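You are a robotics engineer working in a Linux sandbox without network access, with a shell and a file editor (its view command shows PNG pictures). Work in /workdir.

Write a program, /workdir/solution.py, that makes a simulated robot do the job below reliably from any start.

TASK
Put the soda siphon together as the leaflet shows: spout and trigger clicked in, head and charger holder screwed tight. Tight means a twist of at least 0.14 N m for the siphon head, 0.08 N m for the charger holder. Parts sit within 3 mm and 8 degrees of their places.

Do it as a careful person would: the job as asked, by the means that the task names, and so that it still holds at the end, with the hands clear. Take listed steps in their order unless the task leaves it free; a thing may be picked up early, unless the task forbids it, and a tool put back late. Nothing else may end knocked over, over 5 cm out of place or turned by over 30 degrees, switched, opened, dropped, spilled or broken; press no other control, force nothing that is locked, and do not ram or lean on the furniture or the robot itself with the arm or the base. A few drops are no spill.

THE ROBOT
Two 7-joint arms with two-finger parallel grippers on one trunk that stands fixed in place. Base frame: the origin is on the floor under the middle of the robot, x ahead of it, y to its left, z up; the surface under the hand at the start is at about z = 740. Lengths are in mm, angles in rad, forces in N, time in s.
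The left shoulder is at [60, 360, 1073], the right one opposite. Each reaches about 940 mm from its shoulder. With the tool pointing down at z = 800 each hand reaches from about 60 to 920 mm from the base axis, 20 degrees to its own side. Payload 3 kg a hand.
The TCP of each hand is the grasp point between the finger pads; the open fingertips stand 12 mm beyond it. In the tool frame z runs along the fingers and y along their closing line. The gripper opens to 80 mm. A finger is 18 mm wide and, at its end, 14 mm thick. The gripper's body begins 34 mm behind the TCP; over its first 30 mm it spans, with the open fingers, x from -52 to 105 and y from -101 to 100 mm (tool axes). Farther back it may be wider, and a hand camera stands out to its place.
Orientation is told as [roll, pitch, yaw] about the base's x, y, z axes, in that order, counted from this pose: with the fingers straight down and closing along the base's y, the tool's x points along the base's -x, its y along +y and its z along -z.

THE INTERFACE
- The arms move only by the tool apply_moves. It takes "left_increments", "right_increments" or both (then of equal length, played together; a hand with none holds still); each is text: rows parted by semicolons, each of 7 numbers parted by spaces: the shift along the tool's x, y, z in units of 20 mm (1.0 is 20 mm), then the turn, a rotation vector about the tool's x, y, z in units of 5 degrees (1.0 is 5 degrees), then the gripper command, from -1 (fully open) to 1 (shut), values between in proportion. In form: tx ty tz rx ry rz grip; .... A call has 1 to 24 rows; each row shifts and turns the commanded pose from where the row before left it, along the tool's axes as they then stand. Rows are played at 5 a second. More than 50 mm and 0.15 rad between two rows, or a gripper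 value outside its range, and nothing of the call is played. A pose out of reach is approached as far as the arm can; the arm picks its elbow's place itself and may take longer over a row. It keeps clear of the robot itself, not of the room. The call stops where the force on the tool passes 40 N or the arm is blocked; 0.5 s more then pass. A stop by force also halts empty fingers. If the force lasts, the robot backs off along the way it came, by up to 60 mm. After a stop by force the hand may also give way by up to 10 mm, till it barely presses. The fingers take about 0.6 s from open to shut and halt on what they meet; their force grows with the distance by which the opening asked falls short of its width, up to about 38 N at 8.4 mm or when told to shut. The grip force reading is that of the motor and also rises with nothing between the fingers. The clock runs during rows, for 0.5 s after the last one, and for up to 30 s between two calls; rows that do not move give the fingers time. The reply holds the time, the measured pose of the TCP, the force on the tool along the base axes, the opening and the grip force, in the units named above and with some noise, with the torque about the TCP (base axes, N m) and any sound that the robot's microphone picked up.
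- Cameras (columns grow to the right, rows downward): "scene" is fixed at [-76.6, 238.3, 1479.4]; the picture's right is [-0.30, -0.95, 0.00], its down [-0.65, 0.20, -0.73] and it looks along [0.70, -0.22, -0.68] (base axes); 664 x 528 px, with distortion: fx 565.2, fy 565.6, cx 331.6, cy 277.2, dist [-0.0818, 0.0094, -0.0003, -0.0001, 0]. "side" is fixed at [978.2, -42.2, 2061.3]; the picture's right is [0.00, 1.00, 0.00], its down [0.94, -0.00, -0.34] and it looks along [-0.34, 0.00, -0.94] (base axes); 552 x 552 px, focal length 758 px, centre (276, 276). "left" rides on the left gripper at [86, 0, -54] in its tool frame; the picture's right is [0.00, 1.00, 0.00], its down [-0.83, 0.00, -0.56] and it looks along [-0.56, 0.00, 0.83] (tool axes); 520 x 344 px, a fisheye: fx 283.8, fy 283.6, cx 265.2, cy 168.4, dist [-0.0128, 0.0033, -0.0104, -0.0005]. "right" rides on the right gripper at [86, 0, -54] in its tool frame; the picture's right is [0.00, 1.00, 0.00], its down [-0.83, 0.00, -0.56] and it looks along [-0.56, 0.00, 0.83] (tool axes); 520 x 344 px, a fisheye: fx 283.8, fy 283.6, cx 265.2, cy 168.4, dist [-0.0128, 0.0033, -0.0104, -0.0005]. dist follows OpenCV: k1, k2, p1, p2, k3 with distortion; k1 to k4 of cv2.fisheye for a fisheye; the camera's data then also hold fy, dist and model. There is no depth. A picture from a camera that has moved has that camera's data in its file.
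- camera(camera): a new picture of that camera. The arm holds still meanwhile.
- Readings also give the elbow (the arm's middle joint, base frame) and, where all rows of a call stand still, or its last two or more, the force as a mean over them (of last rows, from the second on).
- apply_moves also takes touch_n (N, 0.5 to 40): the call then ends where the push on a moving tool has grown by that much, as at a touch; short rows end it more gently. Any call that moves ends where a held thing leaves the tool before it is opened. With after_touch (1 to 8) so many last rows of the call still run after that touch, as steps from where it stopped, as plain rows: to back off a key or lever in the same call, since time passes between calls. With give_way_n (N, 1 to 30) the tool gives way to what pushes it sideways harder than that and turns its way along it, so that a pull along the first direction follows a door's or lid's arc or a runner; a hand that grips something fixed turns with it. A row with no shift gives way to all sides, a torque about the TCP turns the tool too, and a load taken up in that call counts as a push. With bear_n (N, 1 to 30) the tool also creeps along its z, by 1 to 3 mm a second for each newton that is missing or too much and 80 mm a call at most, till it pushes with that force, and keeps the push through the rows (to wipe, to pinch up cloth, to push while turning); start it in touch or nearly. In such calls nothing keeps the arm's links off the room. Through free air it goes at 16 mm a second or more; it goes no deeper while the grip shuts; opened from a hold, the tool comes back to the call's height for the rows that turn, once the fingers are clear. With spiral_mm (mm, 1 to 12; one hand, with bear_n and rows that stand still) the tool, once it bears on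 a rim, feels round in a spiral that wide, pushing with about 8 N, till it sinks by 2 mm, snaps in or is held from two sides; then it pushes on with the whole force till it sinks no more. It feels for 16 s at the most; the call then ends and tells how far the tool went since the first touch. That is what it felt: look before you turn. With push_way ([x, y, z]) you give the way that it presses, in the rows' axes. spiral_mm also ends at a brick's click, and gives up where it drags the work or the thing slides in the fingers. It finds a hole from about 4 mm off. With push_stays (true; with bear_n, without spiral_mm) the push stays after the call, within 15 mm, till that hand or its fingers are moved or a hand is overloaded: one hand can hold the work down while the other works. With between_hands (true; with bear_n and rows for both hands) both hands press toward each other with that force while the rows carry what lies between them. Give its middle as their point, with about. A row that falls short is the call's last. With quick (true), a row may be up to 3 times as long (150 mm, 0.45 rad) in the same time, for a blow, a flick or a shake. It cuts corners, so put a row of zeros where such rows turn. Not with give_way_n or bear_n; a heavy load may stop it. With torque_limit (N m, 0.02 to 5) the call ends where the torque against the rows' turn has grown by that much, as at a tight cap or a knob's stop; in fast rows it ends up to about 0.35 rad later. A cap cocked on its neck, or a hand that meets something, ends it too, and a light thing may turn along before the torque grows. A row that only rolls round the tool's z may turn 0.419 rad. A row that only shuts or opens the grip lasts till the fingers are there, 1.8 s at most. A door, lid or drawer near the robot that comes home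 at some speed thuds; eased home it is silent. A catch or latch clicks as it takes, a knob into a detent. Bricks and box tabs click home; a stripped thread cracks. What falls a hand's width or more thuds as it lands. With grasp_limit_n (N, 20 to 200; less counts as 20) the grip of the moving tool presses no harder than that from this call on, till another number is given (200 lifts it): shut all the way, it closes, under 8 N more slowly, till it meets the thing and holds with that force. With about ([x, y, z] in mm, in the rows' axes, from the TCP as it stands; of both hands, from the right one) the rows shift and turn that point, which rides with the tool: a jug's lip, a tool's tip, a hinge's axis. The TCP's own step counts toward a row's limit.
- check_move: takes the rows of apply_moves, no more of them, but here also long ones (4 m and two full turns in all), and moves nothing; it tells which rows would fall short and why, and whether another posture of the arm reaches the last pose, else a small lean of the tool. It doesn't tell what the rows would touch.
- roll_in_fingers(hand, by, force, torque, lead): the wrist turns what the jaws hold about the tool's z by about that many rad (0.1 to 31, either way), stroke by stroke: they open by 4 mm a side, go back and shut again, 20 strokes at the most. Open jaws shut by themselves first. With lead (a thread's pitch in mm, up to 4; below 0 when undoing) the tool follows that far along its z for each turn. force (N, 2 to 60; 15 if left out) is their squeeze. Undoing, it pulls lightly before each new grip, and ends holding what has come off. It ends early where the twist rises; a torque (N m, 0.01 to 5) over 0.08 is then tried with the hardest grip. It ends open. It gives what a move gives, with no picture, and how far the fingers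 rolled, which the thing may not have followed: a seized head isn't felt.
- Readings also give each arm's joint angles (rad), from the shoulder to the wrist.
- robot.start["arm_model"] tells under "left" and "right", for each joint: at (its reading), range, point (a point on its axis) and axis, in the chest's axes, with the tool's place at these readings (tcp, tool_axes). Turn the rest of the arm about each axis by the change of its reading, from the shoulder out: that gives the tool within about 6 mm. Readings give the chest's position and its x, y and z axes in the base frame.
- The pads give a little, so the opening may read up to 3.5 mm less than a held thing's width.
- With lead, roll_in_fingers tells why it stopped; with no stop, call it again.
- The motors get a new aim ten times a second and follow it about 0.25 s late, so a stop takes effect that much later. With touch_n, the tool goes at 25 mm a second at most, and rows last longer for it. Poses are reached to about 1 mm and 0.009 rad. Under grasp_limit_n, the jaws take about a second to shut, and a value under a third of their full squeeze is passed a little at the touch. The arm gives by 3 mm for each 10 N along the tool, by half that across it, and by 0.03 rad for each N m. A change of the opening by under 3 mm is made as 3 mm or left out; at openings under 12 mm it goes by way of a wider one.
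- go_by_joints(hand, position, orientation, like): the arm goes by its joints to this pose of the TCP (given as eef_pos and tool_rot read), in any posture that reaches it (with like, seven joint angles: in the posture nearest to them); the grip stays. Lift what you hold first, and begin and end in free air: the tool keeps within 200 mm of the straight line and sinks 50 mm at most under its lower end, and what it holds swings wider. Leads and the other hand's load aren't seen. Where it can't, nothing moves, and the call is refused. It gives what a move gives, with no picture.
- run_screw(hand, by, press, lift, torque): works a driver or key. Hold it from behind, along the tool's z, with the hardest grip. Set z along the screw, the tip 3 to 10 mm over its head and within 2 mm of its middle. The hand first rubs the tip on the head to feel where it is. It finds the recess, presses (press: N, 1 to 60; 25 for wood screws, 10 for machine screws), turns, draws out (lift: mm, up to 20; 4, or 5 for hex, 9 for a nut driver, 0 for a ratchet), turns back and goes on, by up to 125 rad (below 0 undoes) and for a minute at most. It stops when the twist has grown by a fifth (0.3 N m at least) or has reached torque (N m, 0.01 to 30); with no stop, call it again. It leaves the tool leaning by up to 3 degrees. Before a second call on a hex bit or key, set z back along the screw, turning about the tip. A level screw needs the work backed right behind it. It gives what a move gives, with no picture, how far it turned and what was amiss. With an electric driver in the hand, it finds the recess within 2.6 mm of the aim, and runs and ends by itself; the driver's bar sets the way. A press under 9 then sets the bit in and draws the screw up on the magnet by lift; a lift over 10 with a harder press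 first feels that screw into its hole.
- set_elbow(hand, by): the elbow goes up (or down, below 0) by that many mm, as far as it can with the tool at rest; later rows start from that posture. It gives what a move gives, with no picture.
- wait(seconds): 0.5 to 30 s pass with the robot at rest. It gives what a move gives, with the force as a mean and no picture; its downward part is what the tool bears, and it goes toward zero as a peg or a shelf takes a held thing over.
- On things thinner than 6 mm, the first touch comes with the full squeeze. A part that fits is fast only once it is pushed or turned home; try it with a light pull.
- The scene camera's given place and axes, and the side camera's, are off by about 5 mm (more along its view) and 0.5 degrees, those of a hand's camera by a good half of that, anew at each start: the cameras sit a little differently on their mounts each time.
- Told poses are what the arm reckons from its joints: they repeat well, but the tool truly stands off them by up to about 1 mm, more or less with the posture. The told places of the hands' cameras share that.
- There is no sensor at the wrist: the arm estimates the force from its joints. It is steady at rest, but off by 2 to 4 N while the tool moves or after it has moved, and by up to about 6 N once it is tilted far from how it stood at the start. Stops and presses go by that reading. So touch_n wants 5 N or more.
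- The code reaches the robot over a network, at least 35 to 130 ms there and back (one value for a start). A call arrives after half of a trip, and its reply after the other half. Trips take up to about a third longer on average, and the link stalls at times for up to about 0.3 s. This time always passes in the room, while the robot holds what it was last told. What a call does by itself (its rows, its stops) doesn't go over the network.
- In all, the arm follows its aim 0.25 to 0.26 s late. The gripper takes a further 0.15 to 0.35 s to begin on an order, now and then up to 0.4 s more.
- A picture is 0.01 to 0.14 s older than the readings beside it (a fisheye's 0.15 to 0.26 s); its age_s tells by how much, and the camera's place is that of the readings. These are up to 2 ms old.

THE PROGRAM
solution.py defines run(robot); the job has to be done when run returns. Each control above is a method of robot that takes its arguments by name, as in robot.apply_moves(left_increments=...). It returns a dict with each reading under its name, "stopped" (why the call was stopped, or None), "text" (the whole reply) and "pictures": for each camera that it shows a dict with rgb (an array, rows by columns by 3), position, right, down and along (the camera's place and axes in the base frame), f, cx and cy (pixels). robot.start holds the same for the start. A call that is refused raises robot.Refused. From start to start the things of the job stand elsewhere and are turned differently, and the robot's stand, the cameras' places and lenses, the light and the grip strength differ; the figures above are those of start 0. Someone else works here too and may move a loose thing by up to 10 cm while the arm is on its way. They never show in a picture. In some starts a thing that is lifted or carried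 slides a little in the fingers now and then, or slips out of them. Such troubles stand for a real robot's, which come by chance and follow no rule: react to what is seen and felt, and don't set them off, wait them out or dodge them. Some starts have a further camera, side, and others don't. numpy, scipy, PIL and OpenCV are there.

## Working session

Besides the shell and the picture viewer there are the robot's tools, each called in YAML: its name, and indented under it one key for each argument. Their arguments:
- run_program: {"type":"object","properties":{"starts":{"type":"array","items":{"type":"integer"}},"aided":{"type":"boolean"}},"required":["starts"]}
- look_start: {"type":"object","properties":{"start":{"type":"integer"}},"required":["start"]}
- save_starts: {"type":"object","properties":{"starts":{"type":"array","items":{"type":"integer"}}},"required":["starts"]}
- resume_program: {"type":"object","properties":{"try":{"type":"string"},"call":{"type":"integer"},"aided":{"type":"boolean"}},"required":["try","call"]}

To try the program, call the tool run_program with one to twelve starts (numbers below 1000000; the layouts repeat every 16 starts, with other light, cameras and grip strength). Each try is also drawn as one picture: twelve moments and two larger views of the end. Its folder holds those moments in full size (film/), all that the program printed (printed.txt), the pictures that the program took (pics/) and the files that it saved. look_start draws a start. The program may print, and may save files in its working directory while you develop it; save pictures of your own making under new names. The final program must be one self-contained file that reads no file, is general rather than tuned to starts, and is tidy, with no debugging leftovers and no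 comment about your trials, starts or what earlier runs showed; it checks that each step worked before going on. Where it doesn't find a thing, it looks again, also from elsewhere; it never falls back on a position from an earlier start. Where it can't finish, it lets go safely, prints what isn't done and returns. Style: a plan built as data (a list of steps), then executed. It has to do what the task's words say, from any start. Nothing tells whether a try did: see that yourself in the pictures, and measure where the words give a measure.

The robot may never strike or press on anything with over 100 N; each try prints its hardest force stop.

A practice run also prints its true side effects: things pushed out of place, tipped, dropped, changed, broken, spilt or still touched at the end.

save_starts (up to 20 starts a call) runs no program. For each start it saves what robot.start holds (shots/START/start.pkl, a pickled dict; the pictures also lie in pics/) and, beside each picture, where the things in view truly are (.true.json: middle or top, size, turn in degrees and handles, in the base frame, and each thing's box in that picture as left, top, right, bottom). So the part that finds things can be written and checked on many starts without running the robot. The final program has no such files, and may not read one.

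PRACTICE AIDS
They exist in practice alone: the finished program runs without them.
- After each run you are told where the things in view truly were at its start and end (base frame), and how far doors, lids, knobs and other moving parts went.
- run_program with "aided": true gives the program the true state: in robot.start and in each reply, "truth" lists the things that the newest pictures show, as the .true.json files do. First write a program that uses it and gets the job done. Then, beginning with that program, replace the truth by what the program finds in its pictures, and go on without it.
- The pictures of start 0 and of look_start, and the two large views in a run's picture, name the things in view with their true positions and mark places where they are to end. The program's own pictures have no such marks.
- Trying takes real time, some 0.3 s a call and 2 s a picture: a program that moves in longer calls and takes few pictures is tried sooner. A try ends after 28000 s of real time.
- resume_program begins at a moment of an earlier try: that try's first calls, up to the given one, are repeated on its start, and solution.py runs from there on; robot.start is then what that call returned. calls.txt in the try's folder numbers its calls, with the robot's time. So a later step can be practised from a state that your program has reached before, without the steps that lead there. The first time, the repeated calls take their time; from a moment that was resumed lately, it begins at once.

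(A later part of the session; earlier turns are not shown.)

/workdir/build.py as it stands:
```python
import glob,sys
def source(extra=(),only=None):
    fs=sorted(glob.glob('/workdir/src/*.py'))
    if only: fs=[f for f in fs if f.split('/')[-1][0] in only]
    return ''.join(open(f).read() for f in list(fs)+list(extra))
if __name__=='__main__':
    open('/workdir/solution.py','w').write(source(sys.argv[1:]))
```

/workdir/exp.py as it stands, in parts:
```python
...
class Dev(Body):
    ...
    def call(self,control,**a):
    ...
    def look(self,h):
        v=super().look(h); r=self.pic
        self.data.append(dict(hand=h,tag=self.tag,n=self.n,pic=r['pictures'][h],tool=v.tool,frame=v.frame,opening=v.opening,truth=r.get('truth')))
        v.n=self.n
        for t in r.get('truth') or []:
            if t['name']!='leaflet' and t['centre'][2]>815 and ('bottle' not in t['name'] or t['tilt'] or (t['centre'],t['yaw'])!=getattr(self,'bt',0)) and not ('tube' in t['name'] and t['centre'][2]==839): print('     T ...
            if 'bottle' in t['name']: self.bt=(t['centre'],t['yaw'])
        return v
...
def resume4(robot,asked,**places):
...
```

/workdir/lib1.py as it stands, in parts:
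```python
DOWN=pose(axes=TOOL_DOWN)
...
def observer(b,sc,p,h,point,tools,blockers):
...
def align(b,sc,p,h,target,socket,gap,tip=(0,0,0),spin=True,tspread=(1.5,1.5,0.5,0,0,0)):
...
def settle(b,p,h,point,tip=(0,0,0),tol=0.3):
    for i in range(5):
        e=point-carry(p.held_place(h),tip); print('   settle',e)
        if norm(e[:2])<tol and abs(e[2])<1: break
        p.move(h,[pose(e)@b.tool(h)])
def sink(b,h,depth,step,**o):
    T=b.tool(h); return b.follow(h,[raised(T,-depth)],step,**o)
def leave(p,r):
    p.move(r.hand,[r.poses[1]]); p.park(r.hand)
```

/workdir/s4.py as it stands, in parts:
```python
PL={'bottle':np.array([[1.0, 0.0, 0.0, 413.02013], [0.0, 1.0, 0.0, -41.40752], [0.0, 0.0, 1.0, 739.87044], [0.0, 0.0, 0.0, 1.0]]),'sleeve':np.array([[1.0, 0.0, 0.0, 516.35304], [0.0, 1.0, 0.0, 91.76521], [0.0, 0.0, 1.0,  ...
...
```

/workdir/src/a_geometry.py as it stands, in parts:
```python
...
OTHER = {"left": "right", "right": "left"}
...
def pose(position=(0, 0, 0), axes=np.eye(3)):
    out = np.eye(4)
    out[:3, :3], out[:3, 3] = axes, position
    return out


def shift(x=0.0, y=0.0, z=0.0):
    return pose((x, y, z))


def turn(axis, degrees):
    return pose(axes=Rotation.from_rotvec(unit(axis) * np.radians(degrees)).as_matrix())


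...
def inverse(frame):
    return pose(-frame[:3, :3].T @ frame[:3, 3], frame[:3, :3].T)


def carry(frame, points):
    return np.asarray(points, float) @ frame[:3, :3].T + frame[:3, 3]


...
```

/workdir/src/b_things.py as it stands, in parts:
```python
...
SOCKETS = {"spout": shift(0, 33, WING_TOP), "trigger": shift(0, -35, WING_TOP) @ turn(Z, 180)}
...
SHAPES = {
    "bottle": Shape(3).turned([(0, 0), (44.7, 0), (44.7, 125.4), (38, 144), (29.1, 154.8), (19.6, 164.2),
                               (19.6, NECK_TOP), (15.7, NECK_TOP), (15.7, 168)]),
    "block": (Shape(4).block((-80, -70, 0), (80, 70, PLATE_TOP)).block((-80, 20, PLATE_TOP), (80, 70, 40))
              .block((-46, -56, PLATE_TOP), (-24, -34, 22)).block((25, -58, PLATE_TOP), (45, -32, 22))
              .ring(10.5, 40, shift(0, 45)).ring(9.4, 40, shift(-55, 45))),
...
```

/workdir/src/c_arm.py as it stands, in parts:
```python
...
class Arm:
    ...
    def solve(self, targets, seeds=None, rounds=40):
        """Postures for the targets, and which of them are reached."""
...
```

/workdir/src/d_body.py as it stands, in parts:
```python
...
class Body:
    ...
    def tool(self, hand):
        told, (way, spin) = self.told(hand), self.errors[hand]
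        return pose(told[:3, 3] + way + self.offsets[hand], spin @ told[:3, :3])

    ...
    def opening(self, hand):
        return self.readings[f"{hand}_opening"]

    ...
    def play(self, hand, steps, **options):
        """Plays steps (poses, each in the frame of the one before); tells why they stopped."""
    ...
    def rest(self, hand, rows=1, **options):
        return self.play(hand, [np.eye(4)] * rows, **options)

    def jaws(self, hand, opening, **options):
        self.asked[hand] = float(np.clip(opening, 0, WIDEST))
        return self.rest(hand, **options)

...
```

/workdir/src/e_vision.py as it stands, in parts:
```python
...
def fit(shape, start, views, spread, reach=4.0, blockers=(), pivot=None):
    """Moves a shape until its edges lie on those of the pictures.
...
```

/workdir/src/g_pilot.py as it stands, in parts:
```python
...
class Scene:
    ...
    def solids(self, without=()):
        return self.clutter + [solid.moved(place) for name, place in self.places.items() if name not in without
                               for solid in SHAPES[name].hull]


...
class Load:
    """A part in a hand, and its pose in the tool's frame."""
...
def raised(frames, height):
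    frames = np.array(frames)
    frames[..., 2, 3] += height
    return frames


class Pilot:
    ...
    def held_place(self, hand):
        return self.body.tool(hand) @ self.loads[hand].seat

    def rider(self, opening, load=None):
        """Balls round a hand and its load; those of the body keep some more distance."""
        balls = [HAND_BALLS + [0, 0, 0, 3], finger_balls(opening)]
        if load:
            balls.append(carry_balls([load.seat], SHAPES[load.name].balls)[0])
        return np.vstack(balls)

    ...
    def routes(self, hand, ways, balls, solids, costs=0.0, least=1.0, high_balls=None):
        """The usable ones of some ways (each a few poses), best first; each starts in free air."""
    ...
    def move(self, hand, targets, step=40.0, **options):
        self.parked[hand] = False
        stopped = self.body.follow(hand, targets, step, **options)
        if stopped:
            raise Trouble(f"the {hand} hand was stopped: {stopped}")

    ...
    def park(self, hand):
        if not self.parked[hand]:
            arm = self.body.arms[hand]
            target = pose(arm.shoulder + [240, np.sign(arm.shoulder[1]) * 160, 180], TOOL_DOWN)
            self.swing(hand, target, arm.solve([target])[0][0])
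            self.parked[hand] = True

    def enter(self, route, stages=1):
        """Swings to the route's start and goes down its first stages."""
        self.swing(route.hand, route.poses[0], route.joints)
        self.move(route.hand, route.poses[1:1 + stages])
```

```bash
cd /workdir && cat runs/012_start4/printed.txt | cut -c1-230 | sed 's/ q7 [-0-9.]*//; s/apply //; s/ M \[[^]]*\]//' | grep -v "T siphon head\|T white\|T orange\|T dip" | head -170
```

```text
1 257  l p [417.5 -47.3 932.7] r [   0.     0.1 -146.6] F [-1.1, 1.4, 0.1] op 80.0 0.0  
2 258  l p [416.9 -43.9 999.1] r [   0.1    0.1 -147.1] F [-0.4, -0.4, -0.4] op 80.0 0.0  
     T siphon bottle [418.0, -47.0, 830.0] -85.0 0 [740.0, 920.0]
0.6139129713583392 [[  0.65   0.76   0.   417.67]
 [ -0.76   0.65   0.   -47.25]
 [  0.     0.     1.   905.35]
 [  0.     0.     0.     1.  ]]
7 261  r p [ 558.8 -189.  1089. ] r [  0.  -30.8 135.1] F [0.6, 2.6, 1.7] op 80.0 0.1  
8 264 go_by  r p [ 299.4 -519.6 1253.5] r [ 0.2 -0.1 -0.1] F [2.0, 0.7, 0.2] op 80.0 0.0  
[(np.int64(4), np.float64(3.6)), (np.int64(5), np.float64(2.6)), (np.int64(0), np.float64(2.4)), (np.int64(8), np.float64(1.6)), (np.int64(6), np.float64(1.6)), (np.int64(1), np.float64(1.4)), (np.int64(9), np.float64(0.6)), (np.i
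9 265  l p [ 416.7  -43.8 1087.9] r [  -0.1    0.1 -147.2] F [-1.1, 0.8, -0.6] op 80.0 0.1  
10 269 go_by  l p [ 542.9  123.9 1090.9] r [ -4.6 -11.3  -6.1] F [1.3, 1.0, -0.6] op 80.0 0.0  
11 271  l p [542.5 125.4 819.6] r [ -4.  -11.3  -6.3] F [-1.0, 0.9, 0.7] op 80.0 0.0  
fit spout 0.7 [-0.16 -0.66  0.1 ]
14 273  l p [542.8 125.6 819.1] r [ -4.  -11.3  -6.3] F [-1.5, 0.9, 0.5] op 17.8 0.0  
15 274  l p [551.4 120.  771. ] r [ -5.1 -11.1  -5. ] F [-1.6, 2.5, 1.0] op 17.8 0.1  
16 276  l p [554.8 117.  756.3] r [ -5.1 -11.1  -5. ] F [-0.9, 1.3, 0.0] op 17.8 0.2  
miss [-0.51 -0.47  0.12]
17 277  l p [554.8 116.9 756.2] r [ -5.  -11.1  -5. ] F [-1.4, 0.8, -0.5] op 7.4 24.3  
18 278  l p [553.7 117.2 795.9] r [ -5.1 -11.2  -5.5] F [0.8, -0.5, -0.3] op 7.4 24.1  
meet 0.4342363410086343 [ 0.04 -0.7  -0.71] [ 0.03  0.84 -0.54] gap [7.55]
19 280  l p [ 553.9  119.  1089.7] r [ -5.1 -11.1  -5.5] F [0.0, -0.8, -0.6] op 7.4 24.0  
20 284 go_by  l p [ 470.3   13.8 1190.6] r [  5.1 -44.7 -93.3] F [0.6, 1.8, -0.8] op 7.4 23.7  
21 286 go_by  r p [ 465.4 -121.4 1268.1] r [57.  -3.2 -0.1] F [2.1, -0.3, 0.8] op 80.0 0.0  
22 287  r p [ 467.   -63.  1230.8] r [57.2 -3.9  0.2] F [3.3, 1.8, 0.9] op 80.0 0.1  
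     T steel spout [489.0, -4.0, 1193.0] 97.0 57 [1177.0, 1209.0]
     T steel spout [489.0, -4.0, 1193.0] 97.0 57 [1177.0, 1209.0]
held 0.61 155 [-0.69  0.52  0.72] [0.53 1.46 0.12]
27 290  r p [ 469.2  -32.  1208.5] r [58.8 -3.1 -0.8] F [2.7, 0.0, 1.3] op 26.4 0.1  
28 292  r p [ 469.9  -14.5 1198.1] r [58.8 -3.1 -0.8] F [3.8, -0.4, 2.6] op 26.4 0.1  
miss [0.07 0.12 0.21]
29 293  r p [ 470.   -14.6 1198.1] r [58.8 -3.1 -0.8] F [4.0, -0.4, 2.4] op 13.4 24.5  
30 294  l p [ 470.3   13.4 1190.4] r [  5.  -44.7 -93.8] F [-0.7, 1.1, -1.2] op 20.2 0.0  
31 295  l p [ 466.    83.6 1261.2] r [  5.  -44.7 -93.7] F [-0.3, 1.6, -0.4] op 20.2 0.1  
32 298 go_by  l p [ 299.5  518.8 1253.4] r [-0.2 -0.1  0.1] F [1.2, 1.2, -1.5] op 20.2 0.0  
33 300 go_by  r p [ 442.7  -25.5 1101.9] r [-0.1  0.  40.1] F [0.0, 3.5, 0.6] op 13.4 23.9  
34 301  r p [443.1 -26.1 982.5] r [ 0.1 -0.1 40.3] F [0.8, 2.0, 1.3] op 13.4 24.4  
observer 18 0.59 [ 475.24   94.91 1020.72] 7.077105078229122
35 304 go_by  l p [ 491.4  151.2 1112.3] r [  -0.2  -43.8 -104.9] F [-0.9, 3.5, -0.8] op 20.2 0.1  
36 306  l p [ 475.    94.7 1020.3] r [   0.4  -43.7 -105.4] F [0.3, 1.1, -1.5] op 20.2 0.1  
     T steel spout [457.0, -14.0, 970.0] 131.0 1 [955.0, 985.0]
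     T steel spout [457.0, -14.0, 970.0] 131.0 1 [955.0, 985.0]
held 0.62 194 [-0.29  0.22 -0.51] [-0.27 -0.67  0.34] target 0.65 [-0.2   0.37 -0.16] [0.   0.   0.31]
err [-0.6   0.29 -1.24] [-0.77 -0.37  0.64]
   settle [-0.6   0.29 -7.24]
41 309  r p [442.1 -25.5 975.1] r [ 0.1 -0.1 40.3] F [-0.4, 2.3, 2.3] op 13.4 24.2  
   settle [ 0.3  -0.51  0.56]
42 310  r p [442.5 -25.6 975.6] r [ 0.1 -0.1 40.3] F [-0.7, 1.3, 1.5] op 13.4 24.2  
   settle [-0.1  -0.41  0.06]
43 311  r p [442.8 -26.3 975.8] r [ 0.1 -0.1 40.3] F [-1.6, 2.1, 1.8] op 13.4 23.8  
   settle [-0.4   0.29 -0.14]
44 311  r p [442.8 -26.3 975.8] r [ 0.1 -0.1 40.3] F [-1.6, 2.2, 1.8] op 13.4 23.9  
   settle [-0.4   0.29 -0.14]
45 312  r p [441.5 -25.8 975.8] r [ 0.1 -0.1 40.3] F [-0.6, 1.3, 1.1] op 13.4 23.6  
46 314 {'touch_n': 6} r p [442.4 -25.7 972.1] r [ 0.1 -0.1 40.3] F [0.6, 1.8, 1.9] op 13.4 24.1 STOP stopped in row 5 (right hand): the force on the tool changed by as much as was asked; the 
     T siphon bottle [417.0, -47.0, 830.0] -85.0 0 [740.0, 920.0]
     T steel spout [456.0, -14.0, 959.0] 131.0 1 [944.0, 975.0]
depth [-0.28 -0.37 10.34]
49 316 {'bear_n': 4} r p [442.2 -26.  968.7] r [ 0.1 -0.1 40.3] F [0.0, 2.7, 1.6] op 13.4 23.4  
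depth [-0.2   0.01  7.04]
50 318 {'bear_n': 8} r p [442.2 -25.9 963.9] r [ 0.  -0.4 40.3] F [2.3, 2.7, 8.0] op 13.4 24.4  
depth [-0.12  0.14  2.24]
51 320 {'bear_n': 12} r p [442.5 -25.7 963.7] r [ 0.1 -0.4 40.4] F [1.3, 2.4, 10.6] op 13.4 24.3  
depth [0.16 0.36 2.04]
52 321 {'bear_n': 16} r p [442.7 -25.5 962.7] r [ 0.1 -0.5 40.3] F [1.8, 1.1, 14.3] op 13.4 23.6  
     | heard: snap
depth [0.38 0.58 1.04]
53 323 {'bear_n': 22} r p [443.3 -25.1 962.4] r [ 0.  -0.6 40.3] F [0.0, 0.4, 21.2] op 13.4 24.1  
depth [1.02 0.97 0.74]
54 324 {'bear_n': 28} r p [443.5 -24.9 960.2] r [ 0.  -0.6 40.4] F [-0.1, -0.8, 27.7] op 13.4 23.3  
depth [ 1.22  1.17 -1.46]
     T siphon bottle [418.0, -47.0, 830.0] -85.0 0 [740.0, 920.0]
     T steel spout [458.0, -13.0, 950.0] 130.0 0 [935.0, 965.0]
depth [ 1.33  1.28 -1.56]
57 328 {'touch_n': 30} r p [442.3 -25.5 960.3] r [ 0.1 -0.4 40.4] F [2.5, 1.9, 4.5] op 13.4 23.9  
depth [-0.04  0.56 -1.36]
58 329  r p [442.3 -25.5 960.3] r [ 0.1 -0.3 40.4] F [2.4, 1.9, 4.4] op 13.4 23.7  
59 331  r p [442.3 -25.6 960.1] r [ 0.1 -0.3 40.4] F [1.0, 0.8, 0.9] op 26.6 0.1  
60 332  r p [ 441.6  -26.1 1009.9] r [ 0.1 -0.4 40.4] F [0.7, 1.3, -0.9] op 26.6 0.0  
61 333  r p [ 441.8  -26.1 1009.7] r [ 0.   0.  40.4] F [0.5, 1.3, -0.7] op 80.0 0.1  
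     T siphon bottle [417.0, -47.0, 830.0] -85.0 0 [740.0, 920.0]
     T steel spout [457.0, -13.0, 950.0] 130.0 0 [935.0, 965.0]
     T steel spout [457.0, -13.0, 950.0] 130.0 0 [935.0, 965.0]
66 336  l p [ 490.7  153.6 1021.1] r [   0.1  -43.8 -105.2] F [-2.1, 0.6, 0.0] op 20.2 0.0  
67 338  l p [ 490.2  153.6 1112.2] r [   0.   -43.6 -105. ] F [-0.9, -0.1, -1.0] op 20.2 0.1  
68 340 go_by  l p [ 299.7  519.3 1253.6] r [ 0.  -0.1  0. ] F [-1.8, 1.8, -0.1] op 20.2 0.1  
69 341  r p [ 441.7  -25.9 1087.5] r [ 0.  -0.1 40.4] F [0.3, 1.4, -0.7] op 80.0 0.0  
70 344 go_by  r p [ 298.9 -520.  1252.8] r [-0.1 -0.2  0.3] F [0.0, 2.1, 1.5] op 80.0 0.0  
[(np.int64(1), np.float64(-2.7)), (np.int64(2), np.float64(-3.2)), (np.int64(3), np.float64(-3.8))]
71 349 go_by  r p [ 682.8  -36.5 1088.2] r [   0.5   -5.1 -132.3] F [-1.7, 2.9, 1.1] op 80.0 0.0  
72 351  r p [683.  -36.5 818.1] r [   0.5   -5.2 -132.4] F [0.3, 1.7, 0.4] op 80.0 0.0  
     T steel spout [457.0, -13.0, 950.0] 130.0 0 [935.0, 965.0]
fit trigger 0.6 [ 0.71  0.65 -0.02]
75 353  r p [683.  -36.  818.1] r [   0.5   -5.1 -132.4] F [0.8, 2.5, 1.4] op 18.4 0.0  
76 354  r p [680.5 -39.  768.6] r [   0.9   -5.3 -132. ] F [0.2, 2.9, 2.3] op 18.4 0.0  
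77 355  r p [679.9 -40.2 753.9] r [   0.8   -5.4 -132.1] F [0.2, 2.1, 2.5] op 18.4 0.0  
miss [ 0.15 -0.06 -0.22]
78 356  r p [680.1 -40.2 753.8] r [   0.8   -5.9 -132.1] F [-0.4, 2.3, 2.7] op 11.4 24.4  
79 358  r p [679.4 -40.8 793.1] r [   0.7   -5.4 -132. ] F [-0.3, 2.7, -0.7] op 11.4 23.8  
meet 0.41126599807226955 [ 0.19  0.76 -0.62] [ 0.03 -0.64 -0.77] gap [4.]
80 360  r p [ 679.3  -41.4 1088.4] r [   0.7   -5.5 -132. ] F [-0.1, 0.8, 1.0] op 11.4 24.3  
81 364 go_by  r p [ 469.   -10.9 1186.2] r [-13.3 -50.2  93.1] F [3.3, 1.8, 0.9] op 11.4 24.1  
82 366 go_by  l p [ 465.1   91.6 1302.1] r [-38.8  -8.5  -7.1] F [-1.3, 1.2, -2.2] op 20.2 0.0  
83 367  l p [ 467.    48.  1247.7] r [-39.1  -8.6  -7.2] F [0.3, -0.6, -1.5] op 20.2 0.1  
     T steel spout [457.0, -13.0, 950.0] 130.0 0 [935.0, 965.0]
     T red trigger [489.0, 3.0, 1197.0] -106.0 41 [1174.0, 1221.0]
     T steel spout [457.0, -13.0, 950.0] 130.0 0 [935.0, 965.0]
     T red trigger [489.0, 3.0, 1197.0] -106.0 41 [1174.0, 1221.0]
held 0.73 182 [-0.71 -0.41  0.19] [1.27 2.4  0.82]
88 371  l p [ 470.6   25.1 1215.2] r [-41.1  -8.6  -8.8] F [-0.8, 0.2, -1.9] op 26.2 0.1  
89 372  l p [ 470.7   11.  1201.7] r [-41.1  -8.6  -8.8] F [-0.1, 1.3, 0.2] op 26.2 0.1  
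miss [ 0.26 -0.86 -0.48]
90 373  l p [ 470.7   11.1 1201.7] r [-41.1  -8.6  -8.8] F [0.2, 1.7, -0.3] op 15.4 23.7  
91 374  r p [ 469.2  -11.  1186.4] r [-13.4 -50.3  93.1] F [2.4, 0.3, -1.3] op 20.3 0.1  
92 376  r p [ 450.1  -87.8 1248.9] r [-13.3 -50.3  93. ] F [2.8, 2.1, 1.0] op 20.3 0.1  
93 378 go_by  r p [ 299.4 -519.5 1253.2] r [ 0.  -0.1  0. ] F [1.2, 1.5, 1.2] op 20.3 0.2  
94 381 go_by  l p [ 390.7  -69.8 1102. ] r [   0.1    0.1 -139.5] F [-0.4, 2.1, -0.2] op 15.4 23.7  
95 382  l p [390.7 -70.2 983.5] r [   0.2    0.1 -139.5] F [-1.0, 0.7, -0.1] op 15.4 23.6  
observer 7 0.74 [ 498.24 -177.   1068.08] 7.289242034115423
96 386 go_by  r p [ 540.7 -218.6 1089.2] r [  0.2 -30.9 134.9] F [3.2, 2.0, 3.3] op 20.3 0.0  
97 387  r p [ 498.4 -178.  1067.5] r [ -0.4 -30.7 134.9] F [2.3, 0.1, 2.2] op 20.3 0.0  
     T steel spout [457.0, -13.0, 950.0] 130.0 0 [935.0, 965.0]
     T red trigger [377.0, -82.0, 974.0] 131.0 2 [955.0, 994.0]
     T steel spout [457.0, -13.0, 950.0] 130.0 0 [935.0, 965.0]
     T red trigger [377.0, -82.0, 974.0] 131.0 2 [955.0, 994.0]
held 0.64 109 [ 0.73  0.32 -0.57] [-1.22 -0.4   0.06] target 0.56 [-0.1  -0.01 -0.17] [ 0.    0.   -0.12]
err [-0.66  0.41 -1.25] [-0.36 -1.27  0.02]
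   settle [-0.66  0.41 -7.25]
102 390  l p [389.7 -69.5 975.6] r [   0.1    0.1 -139.5] F [0.5, 0.8, -0.8] op 15.4 24.1  
   settle [ 0.14  0.01 -0.15]
103 393 {'touch_n': 6} l p [389.7 -69.8 963.9] r [   0.1    0.1 -139.4] F [-1.4, 2.5, 0.4] op 15.4 23.9 STOP stopped in row 10 (left hand): the force on the tool changed by as much as was ask
     T steel spout [457.0, -13.0, 950.0] 130.0 0 [935.0, 965.0]
     T red trigger [376.0, -82.0, 956.0] 131.0 2 [936.0, 975.0]
depth [-0.14 -0.31  2.45]
106 412 {'bear_n': 20, 'spiral_mm': 3} l p [388.7 -72.  962. ] r [  -0.1   -0.5 -140.2] F [-2.6, -0.9, 7.7] op 15.4 23.4  
     | the left tool went since the first touch: [-0.8, -1.9, -1.6]
     T siphon bottle [417.0, -48.0, 830.0] -85.0 0 [740.0, 920.0]
     T steel spout [457.0, -14.0, 950.0] 131.0 0 [935.0, 965.0]
     T red trigger [375.0, -84.0, 954.0] 130.0 5 [932.0, 975.0]
depth [-1.15 -2.59  0.55]
109 416 {'touch_n': 25} l p [389.1 -70.7 970.4] r [  -0.2   -0.1 -139.1] F [-1.6, 0.8, -1.0] op 15.4 24.1  
depth [-0.82 -1.2   8.95]
110 417  l p [389.1 -70.7 970.2] r [  -0.2   -0.1 -139.1] F [-1.6, 0.7, -0.6] op 15.4 24.2  
111 418  l p [389.1 -70.7 970.2] r [  -0.2   -0.1 -139.1] F [-0.7, 1.3, -1.0] op 26.2 0.0  
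112 419  l p [ 388.7  -70.9 1019.7] r [  -0.2   -0.1 -139.1] F [0.3, 1.8, -1.0] op 26.2 0.1  
113 420  l p [ 388.4  -70.5 1020.3] r [  -0.2   -0.1 -139.1] F [0.3, 2.6, -2.0] op 80.0 0.1  
     T steel spout [457.0, -14.0, 950.0] 131.0 0 [935.0, 965.0]
     T red trigger [375.0, -83.0, 954.0] 131.0 6 [933.0, 976.0]
     T steel spout [457.0, -14.0, 950.0] 131.0 0 [935.0, 965.0]
     T red trigger [375.0, -83.0, 954.0] 131.0 6 [933.0, 976.0]
118 424  r p [ 540.6 -218.9 1068.4] r [ -0.4 -30.8 135.1] F [-0.7, 4.1, 3.1] op 20.3 0.2  
119 424  r p [ 540.4 -220.  1088.7] r [ -0.3 -30.7 135. ] F [1.7, 1.6, 1.8] op 20.3 0.1  
120 427 go_by  r p [ 299.2 -519.4 1253.3] r [ 0.  -0.1 -0.2] F [0.9, 0.3, 1.3] op 20.3 0.1  
121 428  l p [ 388.4  -70.6 1086.7] r [  -0.2   -0.1 -139.1] F [-0.3, 1.5, -2.3] op 80.0 0.0  
122 431 go_by  l p [ 299.4  518.8 1253.1] r [ 0.2 -0.2 -0.2] F [-1.9, 1.0, -0.7] op 80.0 0.1  
```

```bash
cd /workdir
cat > lib3.py <<'E'
def tilt_grips(z,tilts,yaws=range(0,360,15)):
    G=[shift(z=z)@turn(Z,a)@DOWN@turn(Y,t) for t in tilts for a in yaws]; return G,np.array([abs(t)/10 for t in tilts for a in yaws])
def pick2(b,sc,p,h,n,grips,cost,op,spread=(3,3,0.3,0,0,0),**o):
    p.park(OTHER[h]); b.tag=n+' pick'
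    T=np.array([sc.places[n]@g for g in grips])
    R=p.routes(h,np.stack([T@shift(z=-65),T],1),p.rider(op),sc.solids([n]),cost); print('routes',len(R),R[0].index,R[0].merit)
    r=R[0]; b.asked[h]=80; p.enter(r); v=b.look(h)
    f=fit(SHAPES[n],sc.places[n],[v],spread,5); print('fit',n,round(f.score,2),(f.place-sc.places[n])[:3,3]); b.data[-1]['fits']=[(n,f.place)]
    T=f.place@grips[r.index]; b.jaws(h,op); p.move(h,[T@shift(z=-15)]); p.move(h,[T],8); b.jaws(h,0,**o)
    seat=inverse(grips[r.index]); p.loads[h]=Load(n,seat); del sc.places[n]
    p.move(h,[raised(T,40)],15); 
def bring2(b,sc,p,h,goals,gap,without):
    L=p.loads[h]; T=np.array([g@inverse(L.seat) for g in goals])
    R=p.routes(h,np.stack([raised(T,gap),T],1),p.rider(b.opening(h)+12),sc.solids(without),high_balls=p.rider(40,L)); print('bring',len(R),R[0].index)
    p.enter(R[0]); return R[0]
E
cat > e2.py <<'E'
def run(robot):
    B=pose((417.4,-47.3,740)); H=B@shift(z=165.2)@turn(Z,-49)
    b,sc,p=resume4(robot,{'right':20},bottle=B,head=H,spout=H@SOCKETS['spout'],trigger=H@SOCKETS['trigger']); h='left'; o='right'
    p.parked={'left':True,'right':True}
    for n in ('sleeve','seal','tube'): del sc.places[n]
    spins=lambda G:[G@turn(Z,a) for a in range(0,360,15)]
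    try:
        T=sc.places['trigger']@shift(0,1,17+12)@turn(Z,90)@DOWN
        r=p.routes(h,[[raised(T,8),T]],p.rider(0),sc.solids(['head','trigger']))[0]; b.asked[h]=0; p.enter(r); sink(b,h,10,2,touch_n=5)
        for f in (8,14,20,26): r_=b.rest(h,5,bear_n=f)
        print({k:v for k,v in b.readings.items() if 'left' not in k and 'right' not in k and k not in('pictures','truth','arm_model','text')})
        sink(b,h,-70,40); b.jaws(h,80); b.look(h)
        G,C=tilt_grips(52,(0,-15,15,-30,30)); pick2(b,sc,p,h,'charger',G,C,40)
        r=bring2(b,sc,p,h,spins(H@shift(z=56-10)),17,[])
        ob=observer(b,sc,p,h,carry(H,(0,0,60)),r.poses[1:],sc.solids(['head','bottle']))
        g=align(b,sc,p,h,'head',shift(z=56),7,tspread=(1.5,1.5,0.5,0,0,3))
        settle(b,p,h,g[:3,3]+2*Z,tol=0.5); st=sink(b,h,25,2,touch_n=5); b.look(o); print('depth',(p.held_place(h)-g)[:3,3]); sc.places['charger']=p.held_place(h)
        b.jaws(h,35); p.loads[h]=None; sink(b,h,-50,20); b.tag='charger done'; b.look(o); leave(p,ob)
        G=[shift(z=60)@pose(axes=np.column_stack([-Z,np.cross(X,-Z),X]))@turn(Y,t) for t in (45,35,25)]
        print(sc.places['holder']@G[0])
        pick2(b,sc,p,h,'holder',G,np.array([0,1,2.]),50,spread=(3,3,0.3,0,0,4))
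        H=sc.places['head']; top=sc.places['charger'][2,3]+65-H[2,3]
        r=bring2(b,sc,p,h,spins(H@shift(z=48)),top+7-48,['charger'])
        ob=observer(b,sc,p,h,carry(H,(0,0,top-5)),r.poses[1:],sc.solids(['head','bottle','charger']))
        g=align(b,sc,p,h,'head',shift(z=top),7,tspread=(1.5,1.5,0.5,0,0,3))
        settle(b,p,h,g[:3,3]+2*Z,tol=0.6); st=sink(b,h,top-56,8,touch_n=5); settle(b,p,h,carry(sc.places['head'],(0,0,58)),tol=0.4); sink(b,h,20,2,touch_n=5); b.look(o); print('depth',(p.held_place(h)-sc.places['head'])[:3,3])
        P=p.held_place(h); b.jaws(h,50); p.loads[h]=None; p.move(h,[b.tool(h)@shift(z=-50)],15); b.look(o); b.look(h)
        P=pose(np.r_[sc.places['head'][:2,3],P[2,3]]); sc.places['holder']=P
        T=np.array([P@shift(z=62)@turn(Z,a)@DOWN for a in range(0,360,15)]); J,ok=b.arms[h].solve(T); p.move(o,[ob.poses[1]])
        r=p.routes(h,np.stack([raised(T,40),T],1),p.rider(50),sc.solids(['holder']),np.abs(J[:,6]-1.5)*3)[0]; p.enter(r,2); b.jaws(h,0)
        def tr():
            r=b.call('camera',camera=o); T={t['name']:t for t in r['truth']}
            a,c=T['charger holder'],T['siphon bottle']; print('   T holder',a['centre'],a['yaw'],a['tilt'],a['foot_top_z'],'bottle',c['centre'],c['yaw'],c['tilt'],'rel',(a['yaw']-c['yaw'])%360); return c['yaw']
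        tr()
        for k in range(6):
            st=b.play(h,[turn(Z,22.5)]*12,bear_n=18,torque_limit=0.2); tr()
            if st: break
            b.jaws(h,45); b.play(h,[shift(z=-8)@turn(Z,-22.5)]+[turn(Z,-22.5)]*11); b.jaws(h,0)
        for k in range(3): b.play(h,[turn(Z,2)]*3,bear_n=22); tr()
        b.jaws(h,60); sink(b,h,-80,40); b.look(o); b.look(h)
    finally:
        pickle.dump(b.data,open('data.pkl','wb'))
E
python3 -c "
from dev import *
exec(open('s4.py').read())
for t in (45,-45): print(PL['holder']@shift(z=60)@pose(axes=np.column_stack([-Z,np.cross(X,-Z),X]))@turn(Y,t))
"; python3 build.py s4.py exp.py lib1.py lib2.py lib3.py e2.py; tail -1 runs/012_start4/calls.txt
```

```text
[[ -0.65  -0.37  -0.66 273.44]
 [ -0.26   0.93  -0.27 128.58]
 [  0.71  -0.    -0.7  755.24]
 [  0.     0.     0.     1.  ]]
[[ -0.66  -0.37   0.65 273.44]
 [ -0.27   0.93   0.26 128.58]
 [ -0.7   -0.    -0.71 755.24]
 [  0.     0.     0.     1.  ]]
340 431.1 s go_by_joints
```

resume_program:
  try: "012_start4"
  call: 340
  aided: true

```text
start 4: the program ran to its end; ended at 564 s after 112 calls; force stops 0; side effects: none; picture: runs/013_start4/film.png
truly, at the start (base frame, mm): siphon bottle middle [413.0, -42.0, 830.0], turned -35.0 degrees; white filler sleeve middle [516.0, 91.0, 771.0], turned 86.0 degrees; orange seal middle [299.0, 49.0, 744.0], turned 80.0 degrees; dip tube middle [609.0, 35.0, 839.0], turned 178.0 degrees; soda charger middle [815.0, 106.0, 772.0], turned 34.0 degrees; siphon head middle [406.0, 98.0, 768.0], turned 180.0 degrees; steel spout middle [571.0, 134.0, 746.0], turned 84.0 degrees; red trigger middle [654.0, -41.0, 747.0], turned 61.0 degrees; charger holder middle [252.0, 120.0, 755.0], turned 22.0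 degrees; leaflet middle [716.0, -207.0, 873.0], turned -177.0 degrees; leaflet middle [500.0, -441.0, 873.0], turned 0.0 degrees; drying block middle [666.0, 78.0, 760.0], turned 178.0 degrees
truly, at the end (base frame, mm): siphon bottle middle [417.0, -46.0, 830.0], turned -83.0 degrees; soda charger middle [417.0, -46.0, 983.0], turned -90.0 degrees; siphon head middle [415.0, -48.0, 933.0], turned 133.0 degrees; steel spout middle [455.0, -11.0, 950.0], turned 133.0 degrees; red trigger middle [377.0, -83.0, 954.0], turned 133.0 degrees; charger holder middle [297.0, 56.0, 755.0], turned -115.0 degrees; drying block middle [666.0, 78.0, 760.0], turned 178.0 degrees; leaflet middle [716.0, -207.0, 873.0], turned -177.0 degrees
 0.1 q7 1.81  
94 543 apply  l p [ 439.6  -69.5 1118.9] r [  0.1 -46.9 132.7] F [1.1, 1.5, -0.8] M [-0.08, 0.2, 0.06] op 49.6 0.0 q7 -3.08  
95 550 go_by  l p [ 416.8  -47.3 1088.1] r [-0.2  0.2 30. ] F [-1.7, 1.7, -1.7] M [-0.17, -0.19, 0.05] op 49.6 0.1 q7 1.37  
96 551 apply  l p [ 416.7  -46.  1017.7] r [ 0.1 -0.3 30. ] F [-2.0, 0.8, -0.7] M [0.04, -0.25, 0.01] op 49.6 0.2 q7 1.38  
97 552 apply  l p [ 416.5  -45.9 1017.7] r [ 0.1 -0.3 30. ] F [-1.9, 1.1, -0.4] M [0.01, -0.25, 0.02] op 16.3 24.5 q7 1.38  
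   T holder [297.0, 56.0, 755.0] -115.0 90 [735.0, 775.0] bottle [417.0, -46.0, 830.0] -83.0 0 rel 328.0
99 554 apply {'bear_n': 18, 'torque_limit': 0.2} l p [ 417.4  -47.4 1016.1] r [  0.2  -0.2 -26.7] F [-0.6, 0.1, 2.2] M [0.08, -0.03, -0.06] op 16.3 23.7 q7 0.39 STOP stopped in row 3 (left hand): the torque grew by the amount asked; the commanded pose is n
   T holder [297.0, 56.0, 755.0] -115.0 90 [735.0, 775.0] bottle [417.0, -46.0, 830.0] -83.0 0 rel 328.0
101 556 apply {'bear_n': 22} l p [ 419.4  -48.8 1015.5] r [ -0.1  -1.1 -32.5] F [0.3, 1.8, 20.2] M [-0.12, 0.07, 0.07] op 16.5 24.0 q7 0.29  
   T holder [297.0, 56.0, 755.0] -115.0 90 [735.0, 775.0] bottle [417.0, -46.0, 830.0] -83.0 0 rel 328.0
103 557 apply {'bear_n': 22} l p [ 419.5  -48.6 1010.8] r [  0.1  -0.9 -38.8] F [-0.7, 1.6, 13.6] M [-0.18, -0.06, 0.21] op 16.6 23.7 q7 0.18  
   T holder [297.0, 56.0, 755.0] -115.0 90 [735.0, 775.0] bottle [417.0, -46.0, 830.0] -83.0 0 rel 328.0
105 558 apply {'bear_n': 22} l p [ 419.7  -49.  1007. ] r [  0.2  -0.9 -44.5] F [-1.2, 2.7, 16.5] M [-0.14, -0.15, 0.11] op 16.8 23.7 q7 0.08  
   T holder [297.0, 56.0, 755.0] -115.0 90 [735.0, 775.0] bottle [417.0, -46.0, 830.0] -83.0 0 rel 328.0
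107 561 apply  l p [ 419.8  -48.8 1007.3] r [  0.1  -0.9 -44.5] F [-0.6, 2.5, -1.4] M [-0.23, -0.02, 0.2] op 60.3 0.2 q7 0.08  
108 562 apply  l p [ 418.4  -48.4 1077.6] r [  0.   -0.4 -44.5] F [-0.5, 3.5, -0.7] M [-0.28, -0.01, 0.01] op 60.3 0.1 q7 0.07  
     T soda charger [417.0, -46.0, 983.0] -90.0 0 [951.0, 1016.0]
     T siphon head [415.0, -48.0, 933.0] 133.0 0 [905.0, 961.0]
     T steel spout [455.0, -11.0, 950.0] 133.0 0 [935.0, 965.0]
     T red trigger [377.0, -83.0, 954.0] 133.0 0 [935.0, 974.0]
     T soda charger [417.0, -46.0, 983.0] -90.0 0 [951.0, 1016.0]
     T siphon head [415.0, -48.0, 933.0] 133.0 0 [905.0, 961.0]
     T steel spout [455.0, -11.0, 950.0] 133.0 0 [935.0, 965.0]
     T red trigger [377.0, -83.0, 954.0] 133.0 0 [935.0, 974.0]
```

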